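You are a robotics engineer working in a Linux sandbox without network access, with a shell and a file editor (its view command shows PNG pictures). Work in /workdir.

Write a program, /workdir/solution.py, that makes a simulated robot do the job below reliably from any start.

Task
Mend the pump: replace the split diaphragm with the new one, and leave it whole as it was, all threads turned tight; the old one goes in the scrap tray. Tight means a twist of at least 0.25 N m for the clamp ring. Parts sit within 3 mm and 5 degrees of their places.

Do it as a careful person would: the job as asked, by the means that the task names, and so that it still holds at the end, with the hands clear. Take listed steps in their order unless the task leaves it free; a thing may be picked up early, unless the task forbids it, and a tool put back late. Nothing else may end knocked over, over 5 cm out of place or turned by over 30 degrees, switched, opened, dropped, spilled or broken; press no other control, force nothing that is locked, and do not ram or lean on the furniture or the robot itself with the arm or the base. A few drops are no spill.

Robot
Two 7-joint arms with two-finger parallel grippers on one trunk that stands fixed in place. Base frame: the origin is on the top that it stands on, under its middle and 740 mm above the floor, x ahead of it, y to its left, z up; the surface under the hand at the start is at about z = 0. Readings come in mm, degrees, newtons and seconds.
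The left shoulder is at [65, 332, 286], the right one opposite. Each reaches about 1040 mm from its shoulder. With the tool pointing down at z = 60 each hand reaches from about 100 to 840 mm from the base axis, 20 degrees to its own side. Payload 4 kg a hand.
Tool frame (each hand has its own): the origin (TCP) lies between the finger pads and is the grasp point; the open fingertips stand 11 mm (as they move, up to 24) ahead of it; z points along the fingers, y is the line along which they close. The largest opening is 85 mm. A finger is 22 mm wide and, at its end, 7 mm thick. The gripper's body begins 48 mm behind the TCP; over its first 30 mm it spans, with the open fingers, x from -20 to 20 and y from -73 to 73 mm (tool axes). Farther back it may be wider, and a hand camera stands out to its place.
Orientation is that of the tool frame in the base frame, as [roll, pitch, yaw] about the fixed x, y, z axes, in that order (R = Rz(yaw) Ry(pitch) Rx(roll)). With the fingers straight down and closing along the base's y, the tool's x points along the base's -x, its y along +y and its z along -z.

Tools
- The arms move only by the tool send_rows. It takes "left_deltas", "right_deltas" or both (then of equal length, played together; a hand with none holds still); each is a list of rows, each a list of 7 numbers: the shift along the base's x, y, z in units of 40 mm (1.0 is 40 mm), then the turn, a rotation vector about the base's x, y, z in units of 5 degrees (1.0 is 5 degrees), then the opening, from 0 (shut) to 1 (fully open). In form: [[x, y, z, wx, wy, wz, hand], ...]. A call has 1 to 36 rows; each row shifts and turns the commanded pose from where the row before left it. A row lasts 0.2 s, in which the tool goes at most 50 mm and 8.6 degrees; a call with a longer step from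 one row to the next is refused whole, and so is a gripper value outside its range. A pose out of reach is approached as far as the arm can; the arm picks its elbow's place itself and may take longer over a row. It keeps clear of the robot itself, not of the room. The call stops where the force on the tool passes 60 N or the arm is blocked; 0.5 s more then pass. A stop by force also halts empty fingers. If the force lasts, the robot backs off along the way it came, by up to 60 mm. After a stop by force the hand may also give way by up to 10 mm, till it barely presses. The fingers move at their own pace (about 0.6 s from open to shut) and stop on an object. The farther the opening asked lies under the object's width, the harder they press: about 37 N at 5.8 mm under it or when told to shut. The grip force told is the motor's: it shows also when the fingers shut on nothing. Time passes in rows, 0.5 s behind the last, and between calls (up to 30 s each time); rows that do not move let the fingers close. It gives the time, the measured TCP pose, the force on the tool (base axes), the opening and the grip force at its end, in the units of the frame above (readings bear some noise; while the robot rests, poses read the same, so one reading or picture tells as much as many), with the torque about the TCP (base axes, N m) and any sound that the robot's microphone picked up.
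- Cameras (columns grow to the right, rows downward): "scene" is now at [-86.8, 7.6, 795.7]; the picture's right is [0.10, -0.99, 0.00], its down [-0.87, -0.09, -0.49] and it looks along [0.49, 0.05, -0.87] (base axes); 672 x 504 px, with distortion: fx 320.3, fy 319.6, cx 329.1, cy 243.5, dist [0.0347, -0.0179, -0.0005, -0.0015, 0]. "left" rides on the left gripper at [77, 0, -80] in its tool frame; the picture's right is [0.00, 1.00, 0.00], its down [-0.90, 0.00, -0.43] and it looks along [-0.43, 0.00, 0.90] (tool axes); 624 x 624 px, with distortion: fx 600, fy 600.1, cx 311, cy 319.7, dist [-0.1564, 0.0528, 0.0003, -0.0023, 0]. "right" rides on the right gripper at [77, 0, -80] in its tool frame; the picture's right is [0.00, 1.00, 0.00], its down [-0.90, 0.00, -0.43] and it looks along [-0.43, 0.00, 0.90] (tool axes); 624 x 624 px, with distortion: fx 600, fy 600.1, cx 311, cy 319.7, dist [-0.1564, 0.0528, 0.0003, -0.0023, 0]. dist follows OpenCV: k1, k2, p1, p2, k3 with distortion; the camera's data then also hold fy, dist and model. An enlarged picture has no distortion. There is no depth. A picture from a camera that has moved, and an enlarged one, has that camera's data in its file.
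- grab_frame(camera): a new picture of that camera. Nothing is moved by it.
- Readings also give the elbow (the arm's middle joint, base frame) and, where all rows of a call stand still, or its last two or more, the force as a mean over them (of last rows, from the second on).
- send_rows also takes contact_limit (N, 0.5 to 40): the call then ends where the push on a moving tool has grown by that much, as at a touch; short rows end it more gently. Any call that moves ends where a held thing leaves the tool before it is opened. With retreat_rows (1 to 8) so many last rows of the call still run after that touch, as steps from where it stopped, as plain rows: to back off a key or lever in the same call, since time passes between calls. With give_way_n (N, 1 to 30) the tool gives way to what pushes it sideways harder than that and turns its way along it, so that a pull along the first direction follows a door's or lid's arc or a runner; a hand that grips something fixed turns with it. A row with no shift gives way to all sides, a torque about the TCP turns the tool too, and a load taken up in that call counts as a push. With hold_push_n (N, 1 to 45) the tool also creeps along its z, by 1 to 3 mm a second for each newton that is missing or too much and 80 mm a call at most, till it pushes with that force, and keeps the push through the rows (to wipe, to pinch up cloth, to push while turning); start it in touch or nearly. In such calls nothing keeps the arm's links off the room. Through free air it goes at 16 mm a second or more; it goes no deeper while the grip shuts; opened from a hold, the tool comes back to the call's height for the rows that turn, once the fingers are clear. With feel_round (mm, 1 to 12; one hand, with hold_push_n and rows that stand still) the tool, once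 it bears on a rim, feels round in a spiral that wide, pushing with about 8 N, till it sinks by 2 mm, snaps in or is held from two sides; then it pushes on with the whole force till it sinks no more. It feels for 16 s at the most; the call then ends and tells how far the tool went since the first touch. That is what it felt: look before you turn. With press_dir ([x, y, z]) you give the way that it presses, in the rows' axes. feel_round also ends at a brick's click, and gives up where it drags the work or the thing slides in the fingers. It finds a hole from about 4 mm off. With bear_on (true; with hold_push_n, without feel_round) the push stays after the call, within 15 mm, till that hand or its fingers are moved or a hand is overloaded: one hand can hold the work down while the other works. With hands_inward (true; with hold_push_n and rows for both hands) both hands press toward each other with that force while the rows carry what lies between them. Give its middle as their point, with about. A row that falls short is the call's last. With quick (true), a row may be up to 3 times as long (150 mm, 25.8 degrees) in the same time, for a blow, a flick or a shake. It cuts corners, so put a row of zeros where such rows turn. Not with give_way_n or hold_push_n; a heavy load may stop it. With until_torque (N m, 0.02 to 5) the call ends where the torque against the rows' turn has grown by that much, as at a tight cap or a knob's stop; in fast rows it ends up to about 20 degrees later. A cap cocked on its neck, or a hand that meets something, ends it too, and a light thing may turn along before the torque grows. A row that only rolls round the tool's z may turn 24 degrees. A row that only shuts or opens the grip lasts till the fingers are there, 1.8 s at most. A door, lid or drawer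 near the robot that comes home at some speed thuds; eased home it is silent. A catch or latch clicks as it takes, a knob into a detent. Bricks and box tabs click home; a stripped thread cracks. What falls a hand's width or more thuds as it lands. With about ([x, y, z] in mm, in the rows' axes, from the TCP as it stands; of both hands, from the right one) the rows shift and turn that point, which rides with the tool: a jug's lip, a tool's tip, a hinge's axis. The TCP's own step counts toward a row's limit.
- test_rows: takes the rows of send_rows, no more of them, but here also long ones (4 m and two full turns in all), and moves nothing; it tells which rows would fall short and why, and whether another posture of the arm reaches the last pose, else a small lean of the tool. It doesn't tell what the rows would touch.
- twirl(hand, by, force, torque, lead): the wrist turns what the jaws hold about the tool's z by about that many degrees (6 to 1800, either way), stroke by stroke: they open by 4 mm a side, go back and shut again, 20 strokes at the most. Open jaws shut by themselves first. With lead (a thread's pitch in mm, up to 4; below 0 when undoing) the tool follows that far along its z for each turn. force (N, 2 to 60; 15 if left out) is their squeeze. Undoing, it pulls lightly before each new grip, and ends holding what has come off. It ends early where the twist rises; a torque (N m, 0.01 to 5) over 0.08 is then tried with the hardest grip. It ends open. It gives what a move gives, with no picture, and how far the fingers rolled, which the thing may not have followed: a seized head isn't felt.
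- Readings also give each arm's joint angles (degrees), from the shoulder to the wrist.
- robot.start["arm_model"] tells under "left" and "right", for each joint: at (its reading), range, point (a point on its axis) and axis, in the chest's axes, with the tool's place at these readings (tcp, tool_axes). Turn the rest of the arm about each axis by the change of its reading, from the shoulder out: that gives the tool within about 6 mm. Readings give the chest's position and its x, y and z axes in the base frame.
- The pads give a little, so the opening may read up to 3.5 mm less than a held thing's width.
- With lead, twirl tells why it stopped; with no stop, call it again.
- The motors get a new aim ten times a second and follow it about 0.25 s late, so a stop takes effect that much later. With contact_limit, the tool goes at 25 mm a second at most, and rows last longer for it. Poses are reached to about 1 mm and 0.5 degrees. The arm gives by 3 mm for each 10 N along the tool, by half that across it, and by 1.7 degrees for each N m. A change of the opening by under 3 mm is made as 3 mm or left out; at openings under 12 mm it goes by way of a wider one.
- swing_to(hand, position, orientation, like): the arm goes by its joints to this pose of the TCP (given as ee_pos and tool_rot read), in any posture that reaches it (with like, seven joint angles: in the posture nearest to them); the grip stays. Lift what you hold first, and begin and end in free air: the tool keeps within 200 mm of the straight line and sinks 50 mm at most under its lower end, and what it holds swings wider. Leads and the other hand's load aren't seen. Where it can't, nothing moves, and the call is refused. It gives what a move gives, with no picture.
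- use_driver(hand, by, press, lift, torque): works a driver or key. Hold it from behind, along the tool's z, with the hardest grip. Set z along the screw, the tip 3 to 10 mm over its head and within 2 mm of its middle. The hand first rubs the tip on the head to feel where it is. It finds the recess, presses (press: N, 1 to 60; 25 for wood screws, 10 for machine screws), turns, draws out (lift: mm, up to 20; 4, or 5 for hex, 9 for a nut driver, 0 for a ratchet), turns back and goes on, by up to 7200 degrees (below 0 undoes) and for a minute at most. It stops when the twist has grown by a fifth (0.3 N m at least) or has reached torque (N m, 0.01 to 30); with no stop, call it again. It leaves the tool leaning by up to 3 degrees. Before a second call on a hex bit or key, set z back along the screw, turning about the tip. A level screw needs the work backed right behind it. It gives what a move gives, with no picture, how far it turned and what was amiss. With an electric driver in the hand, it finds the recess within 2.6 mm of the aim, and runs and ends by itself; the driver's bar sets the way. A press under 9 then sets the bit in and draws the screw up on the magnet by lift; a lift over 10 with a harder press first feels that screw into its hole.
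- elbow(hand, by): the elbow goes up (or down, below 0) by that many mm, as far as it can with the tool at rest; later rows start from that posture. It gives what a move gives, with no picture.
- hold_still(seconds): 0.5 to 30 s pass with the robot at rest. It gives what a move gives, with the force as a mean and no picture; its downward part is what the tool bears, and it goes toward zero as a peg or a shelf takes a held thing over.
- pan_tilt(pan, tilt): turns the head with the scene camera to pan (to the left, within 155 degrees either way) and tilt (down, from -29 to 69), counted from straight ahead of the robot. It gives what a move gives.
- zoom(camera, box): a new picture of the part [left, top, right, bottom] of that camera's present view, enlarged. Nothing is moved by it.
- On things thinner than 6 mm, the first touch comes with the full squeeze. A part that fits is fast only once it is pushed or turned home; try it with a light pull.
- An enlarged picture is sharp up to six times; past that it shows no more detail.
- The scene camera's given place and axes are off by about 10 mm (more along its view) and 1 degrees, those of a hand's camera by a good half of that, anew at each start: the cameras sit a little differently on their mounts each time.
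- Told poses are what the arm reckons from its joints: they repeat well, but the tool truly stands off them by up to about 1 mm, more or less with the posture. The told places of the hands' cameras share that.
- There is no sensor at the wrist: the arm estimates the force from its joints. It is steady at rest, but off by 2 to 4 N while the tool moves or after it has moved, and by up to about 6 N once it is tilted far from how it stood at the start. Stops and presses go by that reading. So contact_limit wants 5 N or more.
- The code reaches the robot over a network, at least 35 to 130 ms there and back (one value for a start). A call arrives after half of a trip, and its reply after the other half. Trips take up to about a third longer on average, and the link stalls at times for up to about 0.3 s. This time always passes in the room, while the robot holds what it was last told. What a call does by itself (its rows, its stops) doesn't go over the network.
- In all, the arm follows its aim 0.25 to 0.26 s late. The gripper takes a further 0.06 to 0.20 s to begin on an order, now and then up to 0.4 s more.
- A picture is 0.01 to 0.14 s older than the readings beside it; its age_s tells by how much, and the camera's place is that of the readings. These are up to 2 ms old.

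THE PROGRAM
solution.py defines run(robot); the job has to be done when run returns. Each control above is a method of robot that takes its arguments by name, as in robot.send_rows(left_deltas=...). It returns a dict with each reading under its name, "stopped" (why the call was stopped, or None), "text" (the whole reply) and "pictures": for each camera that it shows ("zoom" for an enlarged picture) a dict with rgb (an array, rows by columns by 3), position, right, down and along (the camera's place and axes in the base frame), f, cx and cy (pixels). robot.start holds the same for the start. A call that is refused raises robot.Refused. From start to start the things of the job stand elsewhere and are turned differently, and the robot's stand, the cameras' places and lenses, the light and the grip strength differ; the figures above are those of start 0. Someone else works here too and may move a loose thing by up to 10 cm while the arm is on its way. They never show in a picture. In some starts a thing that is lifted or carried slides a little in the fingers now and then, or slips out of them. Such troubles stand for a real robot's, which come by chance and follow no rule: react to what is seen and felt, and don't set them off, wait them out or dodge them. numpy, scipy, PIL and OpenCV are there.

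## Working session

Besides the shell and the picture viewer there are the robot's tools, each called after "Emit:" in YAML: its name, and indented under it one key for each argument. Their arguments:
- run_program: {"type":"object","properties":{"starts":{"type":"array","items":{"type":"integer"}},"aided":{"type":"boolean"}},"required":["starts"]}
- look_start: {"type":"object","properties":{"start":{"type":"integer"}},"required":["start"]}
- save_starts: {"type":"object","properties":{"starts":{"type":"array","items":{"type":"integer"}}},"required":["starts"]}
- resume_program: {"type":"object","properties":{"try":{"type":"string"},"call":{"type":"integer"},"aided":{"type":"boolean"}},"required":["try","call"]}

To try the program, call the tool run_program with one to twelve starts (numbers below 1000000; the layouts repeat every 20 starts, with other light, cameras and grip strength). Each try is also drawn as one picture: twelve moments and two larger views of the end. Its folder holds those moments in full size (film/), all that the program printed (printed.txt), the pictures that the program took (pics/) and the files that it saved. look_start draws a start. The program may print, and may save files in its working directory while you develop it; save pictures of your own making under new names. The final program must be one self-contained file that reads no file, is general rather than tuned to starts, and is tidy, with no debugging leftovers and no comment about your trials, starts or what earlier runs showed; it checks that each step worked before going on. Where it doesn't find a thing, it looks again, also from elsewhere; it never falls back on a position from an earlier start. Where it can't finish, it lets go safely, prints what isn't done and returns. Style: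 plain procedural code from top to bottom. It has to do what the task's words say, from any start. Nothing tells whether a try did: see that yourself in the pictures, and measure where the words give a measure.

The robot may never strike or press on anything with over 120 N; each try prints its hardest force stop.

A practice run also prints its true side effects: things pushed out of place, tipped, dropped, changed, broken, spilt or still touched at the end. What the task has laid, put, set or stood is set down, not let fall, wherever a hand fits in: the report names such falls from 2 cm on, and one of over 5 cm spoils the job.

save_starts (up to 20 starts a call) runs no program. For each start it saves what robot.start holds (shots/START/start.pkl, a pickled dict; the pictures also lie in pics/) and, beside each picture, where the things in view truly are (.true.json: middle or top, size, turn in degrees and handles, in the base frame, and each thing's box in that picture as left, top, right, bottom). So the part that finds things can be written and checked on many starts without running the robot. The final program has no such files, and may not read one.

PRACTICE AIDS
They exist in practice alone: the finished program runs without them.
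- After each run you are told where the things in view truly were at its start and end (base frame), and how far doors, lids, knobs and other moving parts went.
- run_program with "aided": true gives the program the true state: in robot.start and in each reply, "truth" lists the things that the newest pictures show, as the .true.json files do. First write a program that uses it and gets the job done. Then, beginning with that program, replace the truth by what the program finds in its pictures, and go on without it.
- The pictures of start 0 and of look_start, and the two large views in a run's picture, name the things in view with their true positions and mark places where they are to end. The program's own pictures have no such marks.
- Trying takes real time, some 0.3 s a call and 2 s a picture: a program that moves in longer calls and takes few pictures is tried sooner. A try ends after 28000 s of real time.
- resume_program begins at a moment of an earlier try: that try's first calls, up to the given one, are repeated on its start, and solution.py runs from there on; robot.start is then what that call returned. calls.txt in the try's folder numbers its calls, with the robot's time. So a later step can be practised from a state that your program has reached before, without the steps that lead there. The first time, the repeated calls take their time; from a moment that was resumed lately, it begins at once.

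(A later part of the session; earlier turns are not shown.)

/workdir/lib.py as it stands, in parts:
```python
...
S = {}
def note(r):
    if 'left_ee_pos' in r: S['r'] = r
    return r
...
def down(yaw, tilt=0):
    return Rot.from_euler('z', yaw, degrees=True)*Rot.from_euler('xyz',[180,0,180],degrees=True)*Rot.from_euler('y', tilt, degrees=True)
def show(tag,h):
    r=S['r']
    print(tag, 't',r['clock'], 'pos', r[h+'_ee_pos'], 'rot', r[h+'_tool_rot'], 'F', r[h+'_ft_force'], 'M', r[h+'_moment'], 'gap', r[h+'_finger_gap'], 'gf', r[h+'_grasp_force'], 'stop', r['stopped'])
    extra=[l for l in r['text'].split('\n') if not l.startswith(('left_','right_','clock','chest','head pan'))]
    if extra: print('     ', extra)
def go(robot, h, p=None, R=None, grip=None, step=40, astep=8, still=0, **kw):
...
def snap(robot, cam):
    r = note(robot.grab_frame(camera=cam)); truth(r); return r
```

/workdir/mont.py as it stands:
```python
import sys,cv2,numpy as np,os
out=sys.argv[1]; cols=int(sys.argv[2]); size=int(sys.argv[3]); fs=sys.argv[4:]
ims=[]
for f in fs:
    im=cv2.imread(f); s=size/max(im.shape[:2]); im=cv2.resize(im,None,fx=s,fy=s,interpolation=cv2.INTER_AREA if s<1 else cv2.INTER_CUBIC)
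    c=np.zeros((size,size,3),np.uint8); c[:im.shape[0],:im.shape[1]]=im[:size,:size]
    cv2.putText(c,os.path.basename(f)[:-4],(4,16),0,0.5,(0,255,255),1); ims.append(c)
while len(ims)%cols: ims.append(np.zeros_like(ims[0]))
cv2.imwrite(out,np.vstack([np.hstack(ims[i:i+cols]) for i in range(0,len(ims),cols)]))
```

View /workdir/runs/004_start11/film.png

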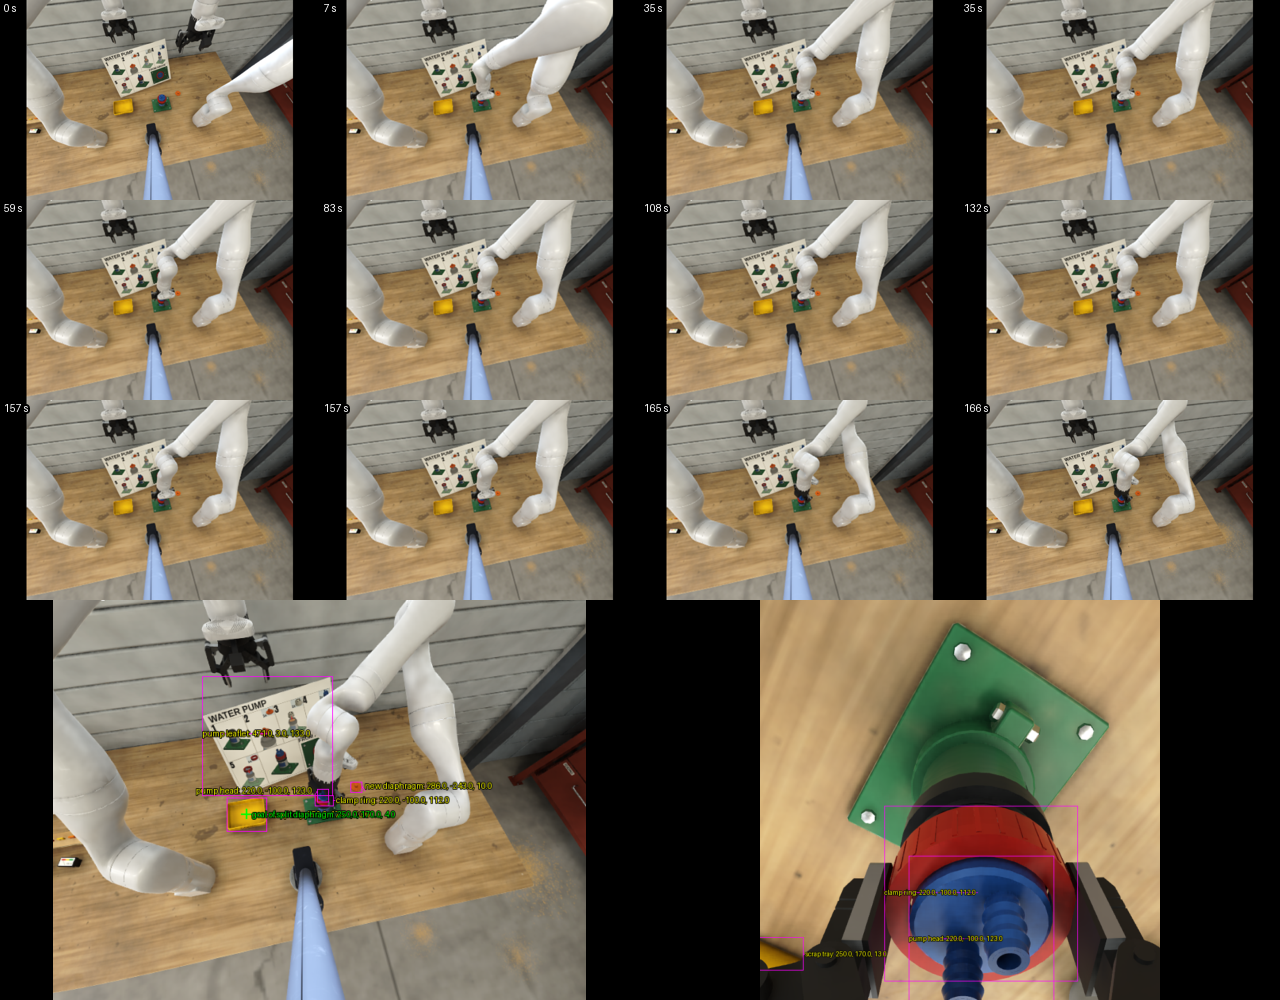

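```bash
cd /workdir; cat > exp.py <<'EOF'
def run(robot):
    note(robot.hold_still(seconds=0.5))
    h='right'
    S['g'+h]=0.55
    P=np.array([220,-100,0.])
    show('s',h)
    go(robot,h,P+[0,0,185],step=5,contact_limit=10); show('up',h)
    snap(robot,h)
    go(robot,h,[200,-240,185],down(0)); show('over',h)
    go(robot,h,[200,-240,40],down(0)); show('over',h)
    snap(robot,h)
    go(robot,h,[200,-240,10],down(0),step=2,contact_limit=6); show('down',h)
    snap(robot,h)
    go(robot,h,grip=0.9,still=2); show('open',h)
    go(robot,h,[200,-240,100],down(0)); snap(robot,h)
    go(robot,h,[200,-240,200],down(0))
    go(robot,h,P+[0,0,200],down(0)); snap(robot,h)
    go(robot,h,P+[0,0,128],down(0),contact_limit=10); show('a',h)
    go(robot,h,grip=0.4,still=3); show('grip',h); snap(robot,h)
    go(robot,h,P+[0,0,200],step=5,contact_limit=15); show('up',h); snap(robot,h)
    go(robot,h,[120,-200,200],down(0)); show('over',h)
    go(robot,h,[120,-200,50],down(0)); show('over',h)
    go(robot,h,[120,-200,10],down(0),step=2,contact_limit=6); show('down',h); snap(robot,h)
    go(robot,h,grip=0.9,still=2); show('open',h)
    go(robot,h,[120,-200,100],down(0)); snap(robot,h)
    go(robot,h,[120,-200,200],down(0))
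    go(robot,h,P+[0,0,170],down(0)); snap(robot,h)
    robot.zoom(camera=h, box=[180,250,460,530])
    robot.zoom(camera='scene', box=[300,220,400,300])
EOF
cat lib.py exp.py > solution.py
```

```text
(no output)
```

Emit:
resume_program:
  try: "004_start11"
  call: 19
  aided: true

```text
start 11: the program ran to its end; ended at 206 s after 34 calls; force stops 0; side effects: none; picture: runs/005_start11/film.png
truly, at the start (base frame, mm): new diaphragm middle [286.0, -243.0, 10.0], turned 57.0 degrees; pump head middle [220.0, -100.0, 123.0], turned -90.0 degrees; clamp ring middle [220.0, -100.0, 101.0], turned -90.0 degrees; scrap tray inside top [250.0, 170.0, 4.0], turned -90.0 degrees; pump leaflet middle [471.0, 3.0, 133.0], turned -77.0 degrees; scrap tray middle [250.0, 170.0, 13.0], turned -90.0 degrees
truly, at the end (base frame, mm): new diaphragm middle [286.0, -243.0, 10.0], turned 57.0 degrees; valve block middle [220.0, -100.0, 104.0], turned -90.0 degrees; pump head middle [106.0, -218.0, 18.0], turned 88.0 degrees; clamp ring middle [211.0, -201.0, 9.0], turned -97.0 degrees; scrap tray inside top [250.0, 170.0, 4.0], turned -90.0 degrees; pump leaflet middle [471.0, 3.0, 133.0], turned -77.0 degrees; scrap tray middle [250.0, 170.0, 13.0], turned -90.0 degrees
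m can: row 2 (row 2: joint 4 at its end (1 is at the shoulder); short by 39.0 mm and 0.0 degrees)', "right joints allow a turn about the tool's z of: [250.0, -10.0]"]
down t 200.4 pos [122.0, -195.7, 156.2] rot [-179.5, 0.1, -179.9] F [0.9, 0.2, -1.1] M [-0.1, 0.11, -0.12] gap 42.2 gf 32.9 stop None
      ['right hand out of reach, approached as far as the arm can: row 3 (row 3: joint 4 at its end (1 is at the shoulder); short by 4.0 mm and 0.0 degrees)', "right joints allow a turn about the tool's z of: [270.0, -40.0]"]
      T {'name': 'new diaphragm', 'centre': [286.0, -243.0, 10.0], 'size': [41.0, 41.0, 20.0], 'yaw': 57.0, 'tilt': 0, 'foot_top_z': [0.0, 20.0]}
      T {'name': 'valve block', 'centre': [220.0, -100.0, 104.0], 'size': [41.0, 41.0, 23.0], 'yaw': -90.0, 'tilt': 0, 'foot_top_z': [92.0, 115.0]}
      T {'name': 'pump head', 'centre': [123.0, -196.0, 151.0], 'size': [49.0, 49.0, 46.0], 'yaw': -90.0, 'tilt': 0, 'foot_top_z': [128.0, 175.0]}
      T {'name': 'clamp ring', 'centre': [211.0, -201.0, 9.0], 'size': [58.0, 58.0, 18.0], 'yaw': -97.0, 'tilt': 0, 'foot_top_z': [0.0, 18.0]}
open t 202.1 pos [122.0, -195.7, 156.2] rot [-179.0, 0.0, -179.9] F [0.8, 0.9, -0.8] M [-0.35, 0.14, -0.13] gap 76.5 gf 0.1 stop None
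      ["right joints allow a turn about the tool's z of: [270.0, -40.0]", 'heard: thud']
      T {'name': 'new diaphragm', 'centre': [286.0, -243.0, 10.0], 'size': [41.0, 41.0, 20.0], 'yaw': 57.0, 'tilt': 0, 'foot_top_z': [0.0, 20.0]}
      T {'name': 'valve block', 'centre': [220.0, -100.0, 104.0], 'size': [41.0, 41.0, 23.0], 'yaw': -90.0, 'tilt': 0, 'foot_top_z': [92.0, 115.0]}
      T {'name': 'pump head', 'centre': [106.0, -218.0, 18.0], 'size': [49.0, 49.0, 46.0], 'yaw': 88.0, 'tilt': 127, 'foot_top_z': [-15.0, 51.0]}
      T {'name': 'clamp ring', 'centre': [211.0, -201.0, 9.0], 'size': [58.0, 58.0, 18.0], 'yaw': -97.0, 'tilt': 0, 'foot_top_z': [0.0, 18.0]}
      T {'name': 'new diaphragm', 'centre': [286.0, -243.0, 10.0], 'size': [41.0, 41.0, 20.0], 'yaw': 57.0, 'tilt': 0, 'foot_top_z': [0.0, 20.0]}
      T {'name': 'valve block', 'centre': [220.0, -100.0, 104.0], 'size': [41.0, 41.0, 23.0], 'yaw': -90.0, 'tilt': 0, 'foot_top_z': [92.0, 115.0]}
      T {'name': 'pump head', 'centre': [106.0, -218.0, 18.0], 'size': [49.0, 49.0, 46.0], 'yaw': 88.0, 'tilt': 127, 'foot_top_z': [-15.0, 51.0]}
      T {'name': 'clamp ring', 'centre': [211.0, -201.0, 9.0], 'size': [58.0, 58.0, 18.0], 'yaw': -97.0, 'tilt': 0, 'foot_top_z': [0.0, 18.0]}
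```

```bash
cd /workdir; R=runs/005_start11; grep -v "new diaph" $R/printed.txt | cut -c1-260 | grep -v "^      T" ; cat $R/calls.txt | tail -36 | tr '\n' ';'; ls $R/pics | grep png | tr '\n' ' '
```

```text
s t 166.7 pos [220.2, -100.0, 124.8] rot [-180.0, 1.4, -58.8] F [1.1, 0.2, 0.3] M [-0.16, 0.12, 0.14] gap 57.9 gf 32.3 stop None
up t 169.9 pos [220.2, -99.8, 184.5] rot [-180.0, 1.4, -58.7] F [0.9, 0.7, -2.6] M [-0.22, 0.04, -0.12] gap 57.9 gf 33.1 stop None
      ["right joints allow a turn about the tool's z of: [360.0, -20.0]"]
over t 173.9 pos [199.6, -240.9, 184.6] rot [-179.8, 0.0, -179.7] F [0.2, 0.6, -0.7] M [-0.02, 0.05, -0.03] gap 57.9 gf 32.7 stop None
      ["right joints allow a turn about the tool's z of: [330.0, -140.0]"]
over t 175.1 pos [199.6, -240.7, 143.4] rot [-180.0, 0.0, -179.7] F [1.4, -0.2, -1.8] M [-0.24, 0.24, 0.05] gap 57.9 gf 32.7 stop None
      ['right hand out of reach, approached as far as the arm can: row 2 (row 2: joint 4 at its end (1 is at the shoulder); short by 30.0 mm and 0.0 degrees)', "right joints allow a turn about the tool's z of: [320.0, -120.0]"]
down t 177.7 pos [202.3, -239.3, 137.4] rot [180.0, -0.4, -179.7] F [1.9, 0.2, -0.2] M [-0.24, 0.19, -0.06] gap 57.9 gf 32.9 stop None
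      ['right hand out of reach, approached as far as the arm can: row 3 (row 3: joint 4 at its end (1 is at the shoulder); short by 3.0 mm and 0.0 degrees)', "right joints allow a turn about the tool's z of: [320.0, -120.0]"]
open t 179.2 pos [202.3, -239.4, 137.3] rot [180.0, -0.4, -179.7] F [1.9, 0.4, 0.1] M [-0.27, 0.19, -0.06] gap 77.1 gf 0.0 stop None
      ["right joints allow a turn about the tool's z of: [320.0, -120.0]", 'heard: thud']
a t 186.9 pos [219.2, -99.7, 127.1] rot [-179.9, 0.0, -179.7] F [0.6, -0.1, -1.7] M [-0.21, 0.24, 0.01] gap 77.1 gf 0.0 stop None
      ["right joints allow a turn about the tool's z of: [360.0, -140.0]"]
grip t 188.7 pos [220.0, -99.8, 128.1] rot [-179.8, 0.0, -179.7] F [0.9, 0.0, -1.5] M [0.01, 0.27, -0.22] gap 42.2 gf 32.2 stop None
      ["right joints allow a turn about the tool's z of: [360.0, -140.0]"]
up t 192.4 pos [219.7, -100.0, 200.1] rot [-179.8, 0.0, -179.8] F [0.7, -0.4, -0.8] M [-0.23, 0.17, -0.05] gap 42.2 gf 32.7 stop None
      ["right joints allow a turn about the tool's z of: [300.0, -140.0]"]
over t 194.6 pos [119.9, -199.9, 200.1] rot [179.6, 0.1, -179.8] F [0.9, 0.2, -0.5] M [-0.3, 0.12, -0.03] gap 42.2 gf 32.5 stop None
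      ["right joints allow a turn about the tool's z of: [270.0, -30.0]"]
over t 196.7 pos [120.9, -199.5, 163.5] rot [-180.0, 0.1, -179.8] F [1.9, -0.3, -1.0] M [-0.26, 0.32, -0.07] gap 42.2 gf 32.6 stop None
      ['right hand out of reach, approached as far as the arm can: row 2 (row 2: joint 4 at its end (1 is at the shoulder); short by 39.0 mm and 0.0 degrees)', "right joints allow a turn about the tool's z of: [250.0, -10.0]"]
down t 200.4 pos [122.0, -195.7, 156.2] rot [-179.5, 0.1, -179.9] F [0.9, 0.2, -1.1] M [-0.1, 0.11, -0.12] gap 42.2 gf 32.9 stop None
      ['right hand out of reach, approached as far as the arm can: row 3 (row 3: joint 4 at its end (1 is at the shoulder); short by 4.0 mm and 0.0 degrees)', "right joints allow a turn about the tool's z of: [270.0, -40.0]"]
open t 202.1 pos [122.0, -195.7, 156.2] rot [-179.0, 0.0, -179.9] F [0.8, 0.9, -0.8] M [-0.35, 0.14, -0.13] gap 76.5 gf 0.1 stop None
      ["right joints allow a turn about the tool's z of: [270.0, -40.0]", 'heard: thud']
18 165.5 s twirl;19 165.6 s grab_frame;20 166.7 s hold_still;21 169.9 s send_rows;22 170.0 s grab_frame;23 173.9 s send_rows;24 175.1 s send_rows;25 175.2 s grab_frame;26 176.5 s send_rows;27 177.7 s send_rows;28 177.8 s grab_frame;29 179.2 s send_rows;30 180.0 s send_rows;31 180.1 s grab_frame;32 181.3 s send_rows;33 183.2 s send_rows;34 183.3 s grab_frame;35 186.9 s send_rows;36 188.7 s send_rows;37 188.8 s grab_frame;38 192.4 s send_rows;39 192.5 s grab_frame;40 194.6 s send_rows;41 196.7 s send_rows;42 197.9 s send_rows;43 199.2 s send_rows;44 200.4 s send_rows;45 200.5 s grab_frame;46 202.1 s send_rows;47 202.9 s send_rows;48 203.0 s grab_frame;49 204.1 s send_rows;50 205.4 s send_rows;51 205.6 s grab_frame;52 205.7 s zoom;53 205.8 s zoom;028_right.png 031_right.png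 035_right.png 038_right.png 041_right.png 044_right.png 048_right.png 050_right.png 057_right.png 060_right.png 063_right.png 064_zoom.png 065_zoom.png 
```

```bash
cd /workdir; P=runs/005_start11/pics; python3 mont.py v/a.png 3 560 $P/028_right.png $P/038_right.png $P/041_right.png $P/044_right.png $P/048_right.png $P/064_zoom.png; grep "T {" runs/005_start11/printed.txt | grep -v "new dia" | sed -n '1,16p' | cut -c1-170
```

```text
      T {'name': 'pump head', 'centre': [220.0, -100.0, 123.0], 'size': [49.0, 49.0, 46.0], 'yaw': -90.0, 'tilt': 0, 'foot_top_z': [100.0, 146.0]}
      T {'name': 'clamp ring', 'centre': [220.0, -100.0, 172.0], 'size': [58.0, 58.0, 18.0], 'yaw': 34.0, 'tilt': 2, 'foot_top_z': [162.0, 183.0]}
      T {'name': 'pump head', 'centre': [220.0, -100.0, 123.0], 'size': [49.0, 49.0, 46.0], 'yaw': -90.0, 'tilt': 0, 'foot_top_z': [100.0, 146.0]}
      T {'name': 'clamp ring', 'centre': [199.0, -241.0, 131.0], 'size': [58.0, 58.0, 18.0], 'yaw': -87.0, 'tilt': 1, 'foot_top_z': [121.0, 141.0]}
      T {'name': 'pump head', 'centre': [220.0, -100.0, 123.0], 'size': [49.0, 49.0, 46.0], 'yaw': -90.0, 'tilt': 0, 'foot_top_z': [100.0, 146.0]}
      T {'name': 'clamp ring', 'centre': [202.0, -240.0, 125.0], 'size': [58.0, 58.0, 18.0], 'yaw': -87.0, 'tilt': 1, 'foot_top_z': [115.0, 134.0]}
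      T {'name': 'pump head', 'centre': [220.0, -100.0, 123.0], 'size': [49.0, 49.0, 46.0], 'yaw': -90.0, 'tilt': 0, 'foot_top_z': [100.0, 146.0]}
      T {'name': 'clamp ring', 'centre': [211.0, -201.0, 9.0], 'size': [58.0, 58.0, 18.0], 'yaw': -97.0, 'tilt': 0, 'foot_top_z': [0.0, 18.0]}
      T {'name': 'pump head', 'centre': [220.0, -100.0, 123.0], 'size': [49.0, 49.0, 46.0], 'yaw': -90.0, 'tilt': 0, 'foot_top_z': [100.0, 146.0]}
      T {'name': 'clamp ring', 'centre': [211.0, -201.0, 9.0], 'size': [58.0, 58.0, 18.0], 'yaw': -97.0, 'tilt': 0, 'foot_top_z': [0.0, 18.0]}
      T {'name': 'pump head', 'centre': [220.0, -100.0, 123.0], 'size': [49.0, 49.0, 46.0], 'yaw': -90.0, 'tilt': 0, 'foot_top_z': [100.0, 146.0]}
      T {'name': 'clamp ring', 'centre': [211.0, -201.0, 9.0], 'size': [58.0, 58.0, 18.0], 'yaw': -97.0, 'tilt': 0, 'foot_top_z': [0.0, 18.0]}
      T {'name': 'valve block', 'centre': [220.0, -100.0, 104.0], 'size': [41.0, 41.0, 23.0], 'yaw': -90.0, 'tilt': 0, 'foot_top_z': [92.0, 115.0]}
      T {'name': 'pump head', 'centre': [220.0, -100.0, 195.0], 'size': [49.0, 49.0, 46.0], 'yaw': -90.0, 'tilt': 0, 'foot_top_z': [172.0, 218.0]}
      T {'name': 'clamp ring', 'centre': [211.0, -201.0, 9.0], 'size': [58.0, 58.0, 18.0], 'yaw': -97.0, 'tilt': 0, 'foot_top_z': [0.0, 18.0]}
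      T {'name': 'valve block', 'centre': [220.0, -100.0, 104.0], 'size': [41.0, 41.0, 23.0], 'yaw': -90.0, 'tilt': 0, 'foot_top_z': [92.0, 115.0]}
```

View /workdir/v/a.png

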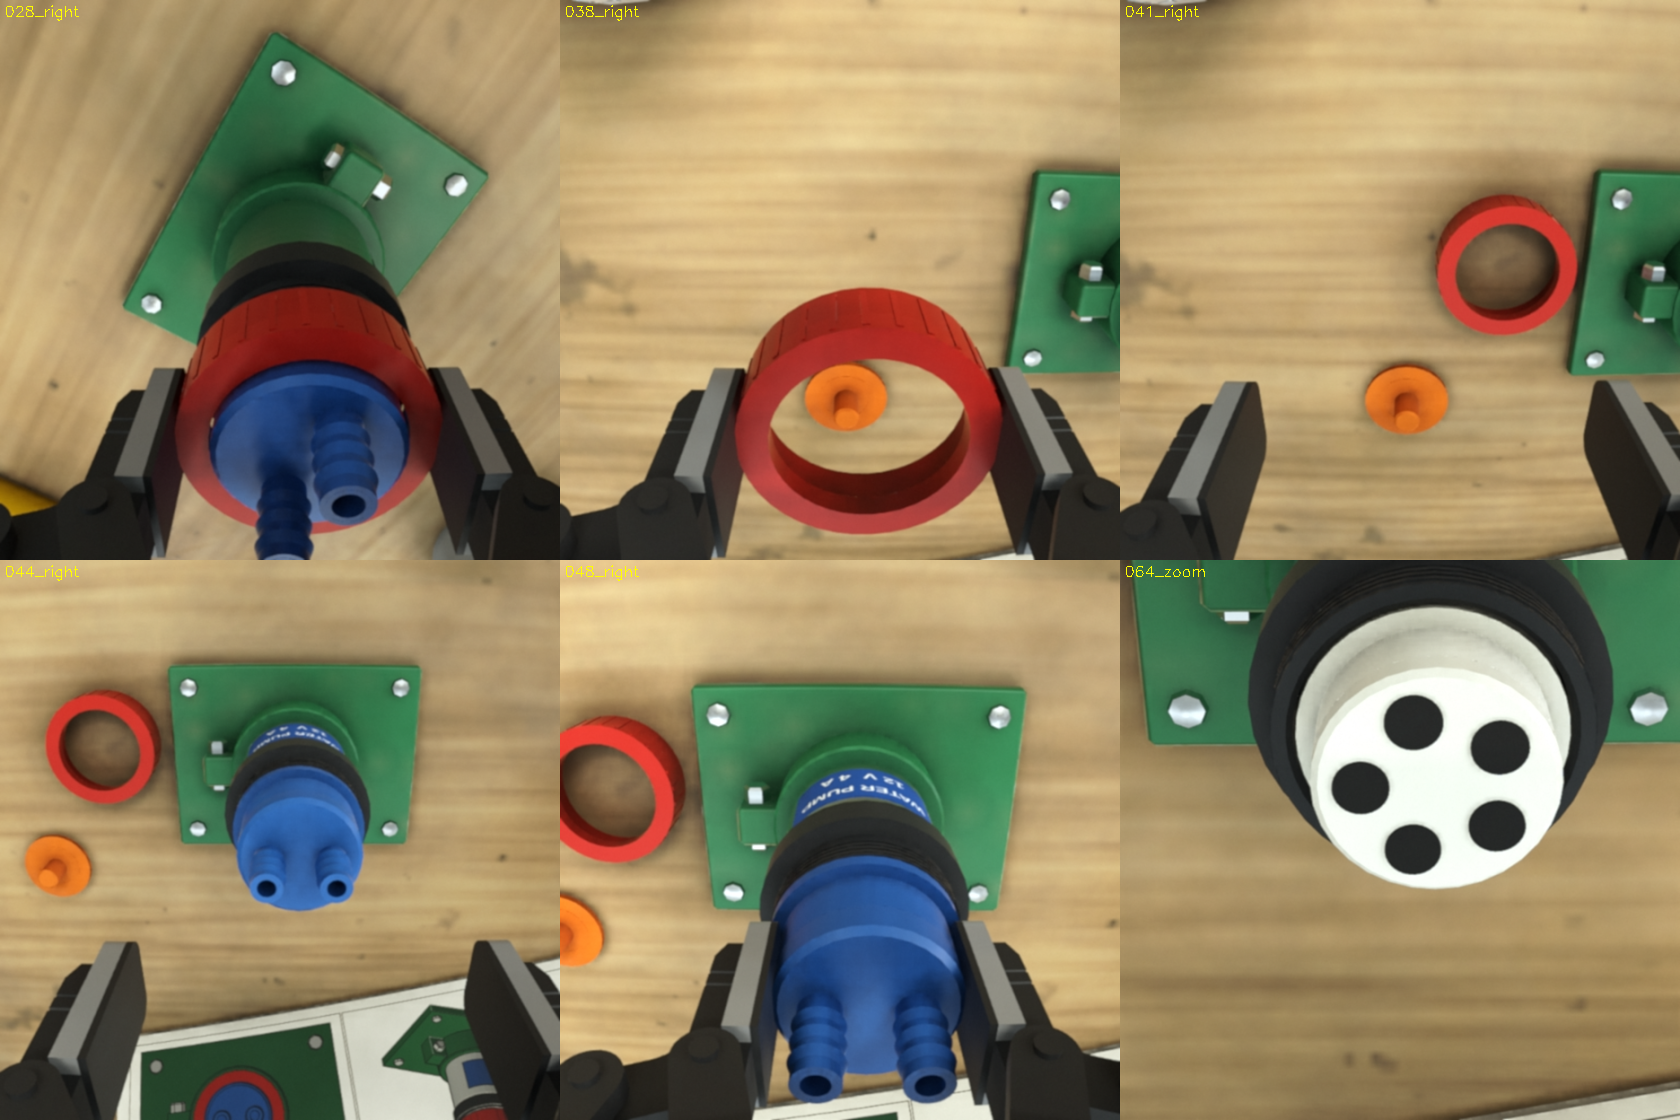

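```bash
cd /workdir; cat > exp.py <<'EOF'
def run(robot):
    note(robot.hold_still(seconds=0.5))
    h='right'
    S['g'+h]=0.7
    P=np.array([220,-100,0.])
    go(robot,h,P+[0,0,125],down(0),step=10,contact_limit=8); show('a',h)
    go(robot,h,grip=0.3,still=3); show('grip',h); snap(robot,h)
    go(robot,h,P+[0,0,180],step=5,contact_limit=15); show('up',h); snap(robot,h)
    go(robot,h,[340,-330,180],down(0)); show('over',h)
    go(robot,h,[340,-330,50],down(0)); show('over',h)
    go(robot,h,[340,-330,20],down(0),step=1,contact_limit=6); show('down',h); snap(robot,h)
    go(robot,h,grip=0.7,still=2); show('open',h)
    go(robot,h,[340,-330,100],down(0)); snap(robot,h)
    go(robot,h,[340,-330,170],down(0))
    go(robot,h,P+[30,0,170],down(0)); snap(robot,h)
    go(robot,h,P+[0,0,150],down(0),grip=0.25); snap(robot,h)
    robot.zoom(camera=h, box=[180,230,460,510])
    go(robot,h,P+[0,0,100],down(0),step=1.5,contact_limit=6); show('down',h); snap(robot,h)
EOF
cat lib.py exp.py > solution.py
```

```text
(no output)
```

Emit:
resume_program:
  try: "005_start11"
  call: 53
  aided: true

```text
start 11: the program ran to its end; ended at 237 s after 21 calls; force stops 0; side effects: none; picture: runs/006_start11/film.png
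truly, at the start (base frame, mm): new diaphragm middle [286.0, -243.0, 10.0], turned 57.0 degrees; pump head middle [220.0, -100.0, 123.0], turned -90.0 degrees; clamp ring middle [220.0, -100.0, 101.0], turned -90.0 degrees; scrap tray inside top [250.0, 170.0, 4.0], turned -90.0 degrees; pump leaflet middle [471.0, 3.0, 133.0], turned -77.0 degrees; scrap tray middle [250.0, 170.0, 13.0], turned -90.0 degrees
truly, at the end (base frame, mm): new diaphragm middle [286.0, -243.0, 10.0], turned 57.0 degrees; valve block middle [341.0, -331.0, 12.0], turned -90.0 degrees; pump head middle [109.0, -208.0, 23.0], turned -82.0 degrees; clamp ring middle [193.0, -241.0, 9.0], turned -78.0 degrees; split diaphragm middle [220.0, -100.0, 98.0], turned -90.0 degrees; scrap tray inside top [250.0, 170.0, 4.0], turned -90.0 degrees; pump leaflet middle [471.0, 3.0, 133.0], turned -77.0 degrees; scrap tray middle [250.0, 170.0, 13.0], turned -90.0 degrees
e': [41.0, 41.0, 20.0], 'yaw': 57.0, 'tilt': 0, 'foot_top_z': [0.0, 20.0]}
      T {'name': 'valve block', 'centre': [341.0, -331.0, 12.0], 'size': [41.0, 41.0, 23.0], 'yaw': -90.0, 'tilt': 0, 'foot_top_z': [0.0, 23.0]}
      T {'name': 'pump head', 'centre': [109.0, -208.0, 23.0], 'size': [49.0, 49.0, 46.0], 'yaw': -82.0, 'tilt': 0, 'foot_top_z': [0.0, 46.0]}
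      T {'name': 'clamp ring', 'centre': [193.0, -241.0, 9.0], 'size': [58.0, 58.0, 18.0], 'yaw': -78.0, 'tilt': 0, 'foot_top_z': [0.0, 18.0]}
      T {'name': 'split diaphragm', 'centre': [220.0, -100.0, 98.0], 'size': [41.0, 41.0, 20.0], 'yaw': -90.0, 'tilt': 0, 'foot_top_z': [88.0, 108.0]}
      T {'name': 'new diaphragm', 'centre': [286.0, -243.0, 10.0], 'size': [41.0, 41.0, 20.0], 'yaw': 57.0, 'tilt': 0, 'foot_top_z': [0.0, 20.0]}
      T {'name': 'valve block', 'centre': [341.0, -331.0, 12.0], 'size': [41.0, 41.0, 23.0], 'yaw': -90.0, 'tilt': 0, 'foot_top_z': [0.0, 23.0]}
      T {'name': 'pump head', 'centre': [109.0, -208.0, 23.0], 'size': [49.0, 49.0, 46.0], 'yaw': -82.0, 'tilt': 0, 'foot_top_z': [0.0, 46.0]}
      T {'name': 'clamp ring', 'centre': [193.0, -241.0, 9.0], 'size': [58.0, 58.0, 18.0], 'yaw': -78.0, 'tilt': 0, 'foot_top_z': [0.0, 18.0]}
      T {'name': 'split diaphragm', 'centre': [220.0, -100.0, 98.0], 'size': [41.0, 41.0, 20.0], 'yaw': -90.0, 'tilt': 0, 'foot_top_z': [88.0, 108.0]}
down t 237.2 pos [219.9, -99.7, 118.0] rot [180.0, 0.2, -179.7] F [-0.7, -1.5, 1.3] M [-0.1, -0.13, -0.16] gap 21.1 gf 0.3 stop stopped in row 23 (right hand): the force on the tool changed by as much as was asked; the commanded pose now lies on the row's line, as far along as the tool got
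      ["right joints allow a turn about the tool's z of: [360.0, -140.0]", "stopped in row 23 (right hand): the force on the tool changed by as much as was asked; the commanded pose now lies on the row's line, as far along as the tool got"]
      T {'name': 'new diaphragm', 'centre': [286.0, -243.0, 10.0], 'size': [41.0, 41.0, 20.0], 'yaw': 57.0, 'tilt': 0, 'foot_top_z': [0.0, 20.0]}
      T {'name': 'pump head', 'centre': [109.0, -208.0, 23.0], 'size': [49.0, 49.0, 46.0], 'yaw': -82.0, 'tilt': 0, 'foot_top_z': [0.0, 46.0]}
      T {'name': 'clamp ring', 'centre': [193.0, -241.0, 9.0], 'size': [58.0, 58.0, 18.0], 'yaw': -78.0, 'tilt': 0, 'foot_top_z': [0.0, 18.0]}
      T {'name': 'split diaphragm', 'centre': [220.0, -100.0, 98.0], 'size': [41.0, 41.0, 20.0], 'yaw': -90.0, 'tilt': 0, 'foot_top_z': [88.0, 108.0]}
```

```bash
cd /workdir; R=$(ls -d runs/* | tail -1); echo $R; grep -v "new diaph\|clamp ring\|pump head\|joints allow a turn about the tool's z of: [^]]*]\"]$" $R/printed.txt | cut -c1-200; tail -3 $R/calls.txt; ls $R/pics | grep png | tr '\n' ' '; python3 mont.py v/a.png 3 560 $(ls $R/pics/*.png | tail -9)
```

```text
runs/006_start11
a t 209.0 pos [219.5, -100.0, 124.8] rot [179.9, -0.1, -179.9] F [0.9, 0.4, -0.2] M [-0.27, 0.2, -0.15] gap 59.2 gf 0.0 stop None
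grip t 210.8 pos [219.6, -100.2, 124.7] rot [179.9, -0.1, -179.9] F [1.2, 0.1, 0.1] M [-0.22, 0.21, -0.11] gap 34.9 gf 28.4 stop None
      T {'name': 'valve block', 'centre': [220.0, -100.0, 104.0], 'size': [41.0, 41.0, 23.0], 'yaw': -90.0, 'tilt': 0, 'foot_top_z': [92.0, 115.0]}
up t 213.9 pos [220.1, -100.1, 180.6] rot [179.8, -0.1, -179.8] F [0.9, 0.3, 1.1] M [-0.19, 0.21, -0.11] gap 34.9 gf 28.1 stop None
      T {'name': 'valve block', 'centre': [221.0, -100.0, 160.0], 'size': [41.0, 41.0, 23.0], 'yaw': -90.0, 'tilt': 0, 'foot_top_z': [148.0, 171.0]}
      T {'name': 'split diaphragm', 'centre': [220.0, -100.0, 98.0], 'size': [41.0, 41.0, 20.0], 'yaw': -90.0, 'tilt': 0, 'foot_top_z': [88.0, 108.0]}
over t 216.8 pos [339.9, -328.6, 179.8] rot [-179.9, 0.0, 179.9] F [1.1, -0.4, -1.1] M [-0.14, 0.09, 0.01] gap 34.9 gf 28.6 stop None
over t 218.9 pos [339.4, -330.7, 49.3] rot [-179.9, 0.0, 179.9] F [1.2, 1.0, 0.7] M [-0.4, 0.26, -0.01] gap 34.9 gf 28.4 stop None
down t 223.7 pos [340.2, -330.7, 32.9] rot [-179.9, 0.0, 179.9] F [0.1, -0.4, 1.0] M [-0.05, -0.03, 0.05] gap 34.9 gf 28.0 stop stopped in row 21 (right hand): the force on the tool changed by as much
      ["right joints allow a turn about the tool's z of: [360.0, -80.0]", "stopped in row 21 (right hand): the force on the tool changed by as much as was asked; the commanded pose now lies on the row
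      T {'name': 'valve block', 'centre': [341.0, -331.0, 12.0], 'size': [41.0, 41.0, 23.0], 'yaw': -90.0, 'tilt': 0, 'foot_top_z': [0.0, 23.0]}
open t 225.2 pos [340.2, -330.8, 32.9] rot [-179.9, 0.0, 179.9] F [0.0, -0.7, 0.5] M [-0.06, -0.06, 0.04] gap 60.2 gf 0.2 stop None
      T {'name': 'valve block', 'centre': [341.0, -331.0, 12.0], 'size': [41.0, 41.0, 23.0], 'yaw': -90.0, 'tilt': 0, 'foot_top_z': [0.0, 23.0]}
      T {'name': 'valve block', 'centre': [341.0, -331.0, 12.0], 'size': [41.0, 41.0, 23.0], 'yaw': -90.0, 'tilt': 0, 'foot_top_z': [0.0, 23.0]}
      T {'name': 'split diaphragm', 'centre': [220.0, -100.0, 98.0], 'size': [41.0, 41.0, 20.0], 'yaw': -90.0, 'tilt': 0, 'foot_top_z': [88.0, 108.0]}
      T {'name': 'valve block', 'centre': [341.0, -331.0, 12.0], 'size': [41.0, 41.0, 23.0], 'yaw': -90.0, 'tilt': 0, 'foot_top_z': [0.0, 23.0]}
      T {'name': 'split diaphragm', 'centre': [220.0, -100.0, 98.0], 'size': [41.0, 41.0, 20.0], 'yaw': -90.0, 'tilt': 0, 'foot_top_z': [88.0, 108.0]}
down t 237.2 pos [219.9, -99.7, 118.0] rot [180.0, 0.2, -179.7] F [-0.7, -1.5, 1.3] M [-0.1, -0.13, -0.16] gap 21.1 gf 0.3 stop stopped in row 23 (right hand): the force on the tool changed by as much
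      ["right joints allow a turn about the tool's z of: [360.0, -140.0]", "stopped in row 23 (right hand): the force on the tool changed by as much as was asked; the commanded pose now lies on the ro
      T {'name': 'split diaphragm', 'centre': [220.0, -100.0, 98.0], 'size': [41.0, 41.0, 20.0], 'yaw': -90.0, 'tilt': 0, 'foot_top_z': [88.0, 108.0]}
72 231.9 s zoom
73 237.2 s send_rows
74 237.3 s grab_frame
067_zoom.png 072_right.png 074_right.png 079_right.png 082_right.png 085_right.png 087_right.png 088_zoom.png 091_right.png 
```

View /workdir/v/a.png

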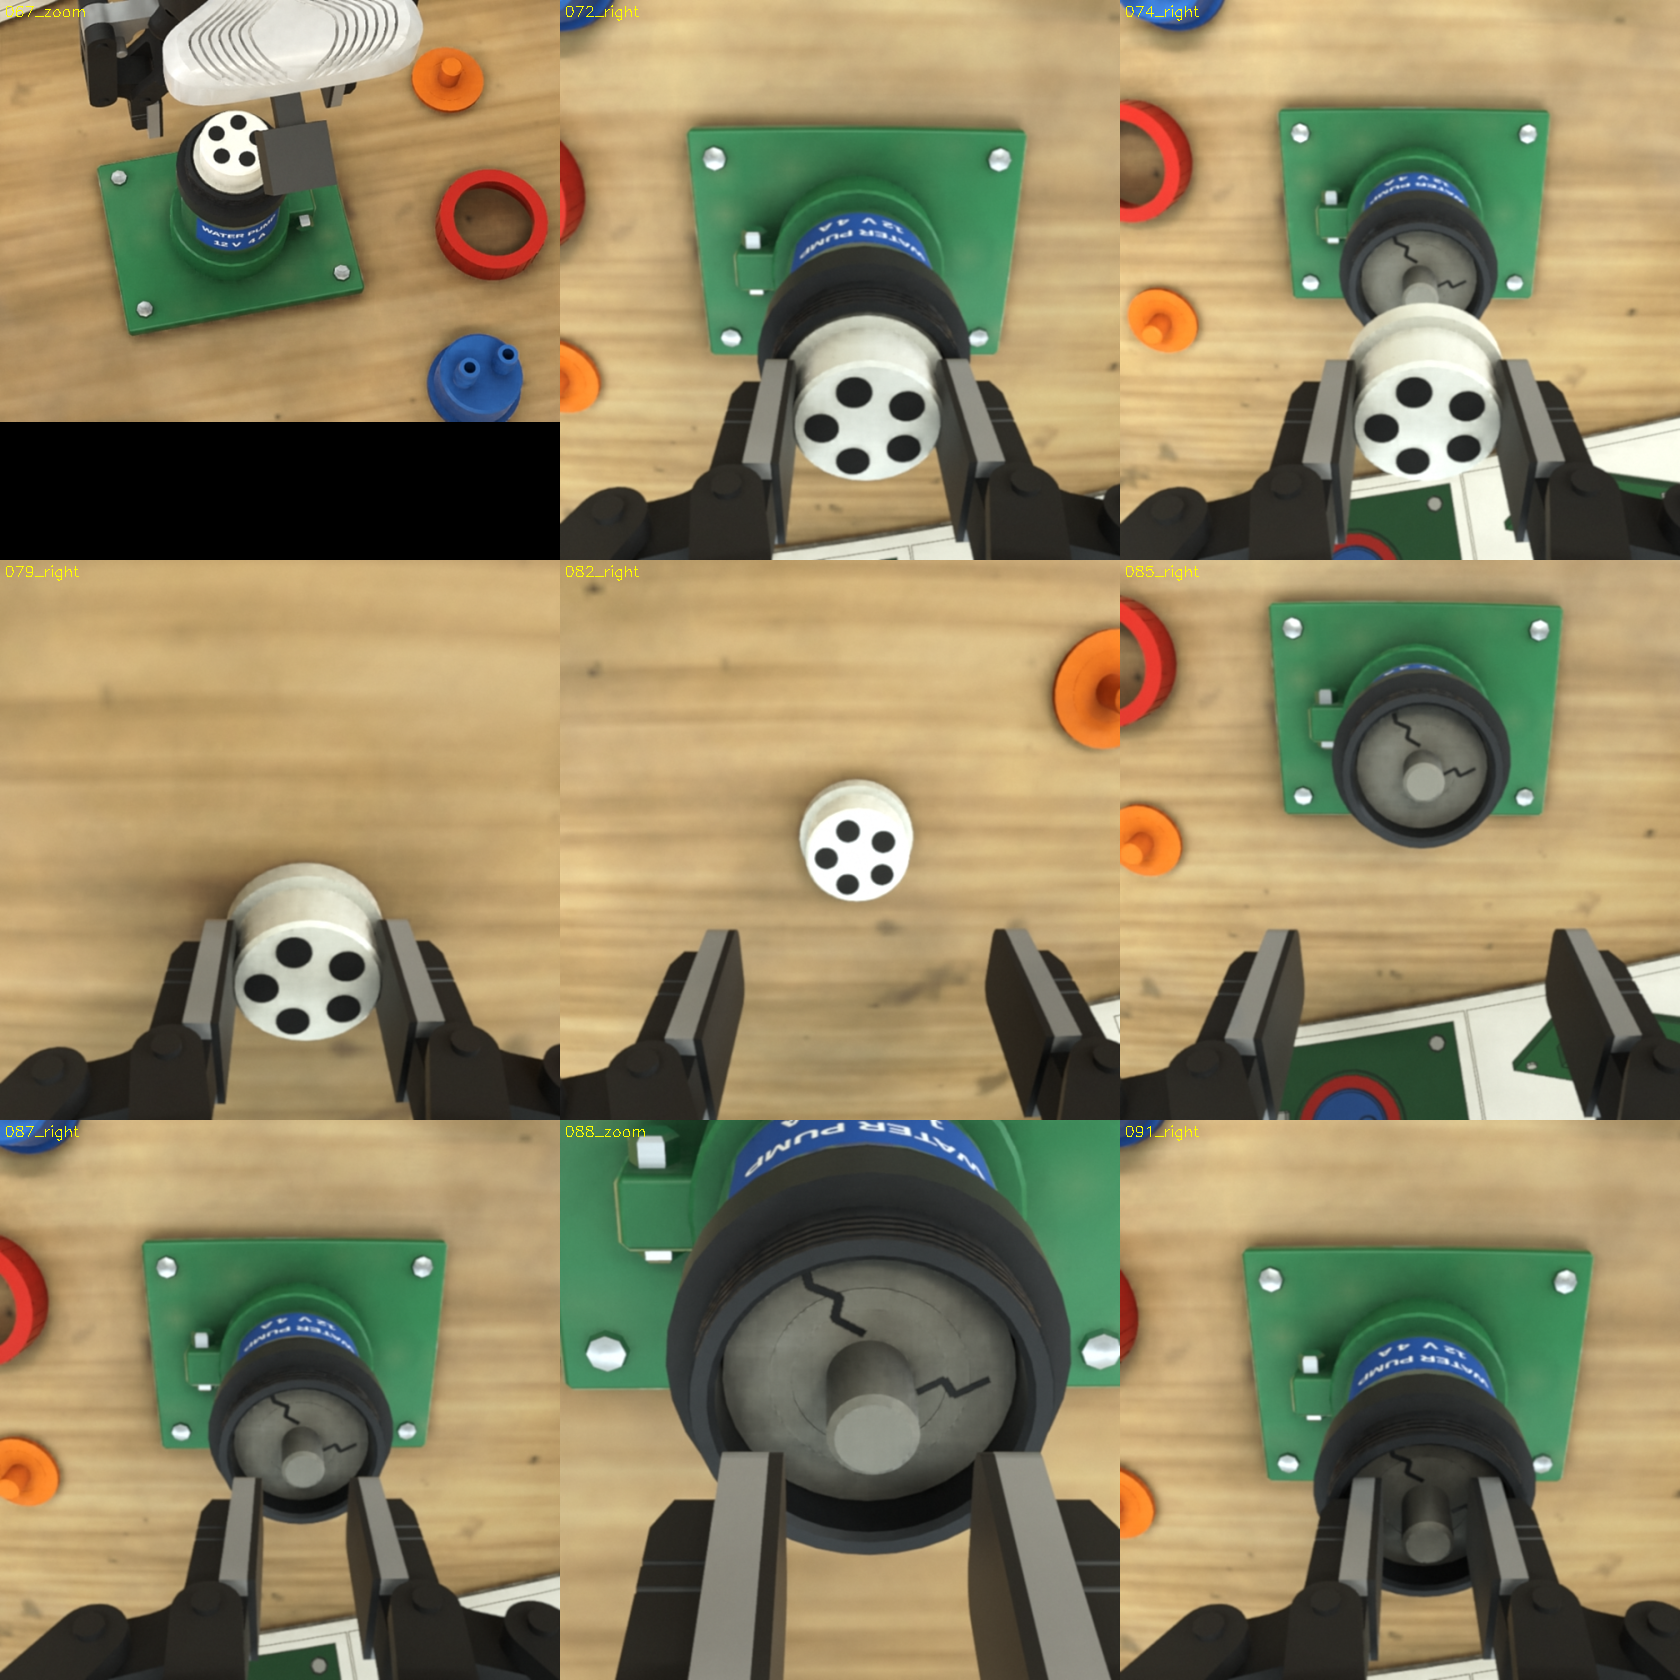

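```bash
cd /workdir; cat > lib.py <<'EOF'
import numpy as np, cv2, time, pickle
from scipy.spatial.transform import Rotation as Rot
S = {'log':[]}
SH={'left':np.array([65,332,286.]),'right':np.array([65,-332,286.])}
def note(r):
    if 'left_ee_pos' in r: S['r'] = r
    return r
def pos(h): return np.array(S['r'][h+'_ee_pos'], float)
def rot(h): return Rot.from_euler('xyz', S['r'][h+'_tool_rot'], degrees=True)
def down(yaw, tilt=0):
    return Rot.from_euler('z', yaw, degrees=True)*Rot.from_euler('xyz',[180,0,180],degrees=True)*Rot.from_euler('y', tilt, degrees=True)
def yaw_of(h):
    x=-rot(h).as_matrix()[:,0]; return np.degrees(np.arctan2(x[1],x[0]))
def wrap(a): return (a+180)%360-180
def az(h,p): return np.degrees(np.arctan2(p[1]-SH[h][1],p[0]-SH[h][0]))
def show(tag,h):
    r=S['r']
    extra=[l[:110] for l in r['text'].split('\n') if not l.startswith(('left','right_','right joints','clock','chest','head pan','stopped'))]
    print(tag, 't',r['clock'], r[h+'_ee_pos'], r[h+'_tool_rot'], 'F', r[h+'_ft_force'], 'M', r[h+'_moment'], 'gap', r[h+'_finger_gap'], r[h+'_grasp_force'],'j7',r[h+'_joint angles'][6], (r['stopped'] or '')[:90], extra or '')
def rows(robot,h,rs,**kw):
    while rs:
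        note(robot.send_rows(**{h+'_deltas': [[float(x) for x in r] for r in rs[:36]]}, **kw)); rs = rs[36:]
        if S['r']['stopped']: break
    return S['r']
def go(robot, h, p=None, yaw=None, grip=None, step=40, astep=8, still=0, **kw):
    p0 = pos(h); y0=yaw_of(h)
    p = p0 if p is None else np.array(p, float)
    yaw = y0 if yaw is None else yaw
    if grip is not None: S['g'+h]=grip/85
    g = S.get('g'+h, 1.0)
    s=1 if h=='right' else -1
    j=S['r'][h+'_joint angles'][6]
    dy=min([wrap(yaw-y0)+k*360 for k in(-1,0,1)],key=lambda d:abs(j+s*(d-wrap(az(h,p)-az(h,p0))))+0.05*abs(d))
    d = p-p0; w = np.degrees((down(y0)*rot(h).inv()).as_rotvec())
    n = int(max(1, np.ceil(np.linalg.norm(d)/step), np.ceil(abs(dy)/astep)))
    first=np.degrees((Rot.from_euler('z',dy/n,degrees=True)*Rot.from_rotvec(np.radians(w))).as_rotvec())
    rs = [list(d/n/40)+list(first/5)+[g]]+[list(d/n/40)+[0,0,dy/n/5]+[g] for _ in range(n-1)]+[[0]*6+[g]]*still
    return rows(robot,h,rs,**kw)
def grip(robot,h,mm):
    S['g'+h]=mm/85
    return rows(robot,h,[[0]*6+[mm/85]]*2)
def snap(robot, cam, tag='', names=()):
    r = robot.grab_frame(camera=cam)
    S['log'].append(dict(tag=tag,cam=cam,pic=r['pictures'][cam],truth=r.get('truth'),r={k:v for k,v in S['r'].items() if k!='pictures'}))
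    t=r.get('truth') or []
    t=t if isinstance(t,list) else t['things']
    for o in t:
        S[o['name']]=o
        if o['name'] in names: print('      T',tag, o['name'],o['centre'],'yaw',o['yaw'],'tilt',o['tilt'])
    return r
def dump():
    pickle.dump(S['log'],open('log.pkl','wb'))
EOF
cat > exp.py <<'EOF'
HOLD={'clamp ring':22,'pump head':29,'valve block':33.5,'split diaphragm':32,'new diaphragm':32}
WID={'clamp ring':58,'pump head':42,'valve block':35,'split diaphragm':12,'new diaphragm':12}
FOOT={'clamp ring':99,'pump head':100,'valve block':92,'split diaphragm':88,'new diaphragm':88}
def put(robot,h,n,xy,yaw):
    go(robot,h,[*xy,pos(h)[2]],yaw); snap(robot,h,'over',[n])
    go(robot,h,[*xy,HOLD[n]+12],yaw)
    go(robot,h,[*xy,HOLD[n]-6],yaw,step=1,contact_limit=6); show('down',h)
    assert S['r']['stopped']
    grip(robot,h,min(85,WID[n]+22))
    go(robot,h,[*xy,100],yaw); snap(robot,h,'put '+n,[n])
    go(robot,h,[*xy,200],yaw)
def run(robot):
  try:
    note(robot.start)
    h='right'
    P=np.array([220,-100,0.]); Y=-90
    go(robot,h,P+[0,0,260],-10); show('a',h)
    for y,z in [(-10,260),(-90,260),(-170,260),(-250,260),(-250,190),(-170,190),(-90,190),(-10,190)]:
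        go(robot,h,P+[0,0,z],y); show('cal',h); snap(robot,h,'cal')
    go(robot,h,P+[0,0,190],Y)
    for d in [0.2,0.2,0.2,0.2,0.2,-0.2,-0.2,-0.2,-0.2,-0.2,0,0]:
        rows(robot,h,[[d/40,0,0,0,0,0,1]]); show('small',h)
    go(robot,h,P+[0,0,114],-260,contact_limit=10) if 0 else None
    go(robot,h,P+[0,0,190],-260,grip=72)
    go(robot,h,P+[0,0,114],-260,step=10); go(robot,h,P+[0,0,114],-260); show('at',h)
    for i in range(6):
        grip(robot,h,50); show('grip',h)
        g=50/85
        if i==0:
            for k in range(6):
                rows(robot,h,[[0,0,2*4/360/40,0,0,4/5,g]]); show('  break',h)
        rows(robot,h,[[0,0,2*20/360/40,0,0,20/5,g]]*(12 if i else 11)); show('turned',h)
        z=pos(h)[2]
        go(robot,h,P+[0,0,z+6],step=1,contact_limit=6); show('pull',h)
        snap(robot,h,'stroke',['clamp ring','pump head'])
        if not S['r']['stopped']: break
        go(robot,h,P+[0,0,z])
        grip(robot,h,72)
        rows(robot,h,[[0,0,0,0,0,-20/5,72/85]]*12)
        go(robot,h,P+[0,0,114+(i+1)*240/180],-260)
    spots={'clamp ring':[340,-330],'pump head':[345,-170],'valve block':[170,30]}
    go(robot,h,P+[0,0,185],step=5,contact_limit=10); show('up',h); snap(robot,h,'held',['clamp ring'])
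    put(robot,h,'clamp ring',spots['clamp ring'],-90)
    for n in ['pump head','valve block','split diaphragm']:
        go(robot,h,P+[0,0,200],Y,grip=WID[n]+(16 if WID[n]>20 else 7)); 
        go(robot,h,P+[0,0,FOOT[n]+HOLD[n]+30],Y); snap(robot,h,'above '+n,[n])
        go(robot,h,P+[0,0,FOOT[n]+HOLD[n]],Y,step=5,contact_limit=8); show('at',h)
        grip(robot,h,WID[n]-8); show('grip',h); snap(robot,h,'gripped '+n,[n])
        go(robot,h,P+[0,0,180],step=5,contact_limit=15); show('up',h); snap(robot,h,'held '+n,[n])
        if n in spots: put(robot,h,n,spots[n],Y)
        else: put(robot,h,n,[250,170],Y)
  finally: dump()
EOF
cat lib.py exp.py > solution.py
```

```text
(no output)
```

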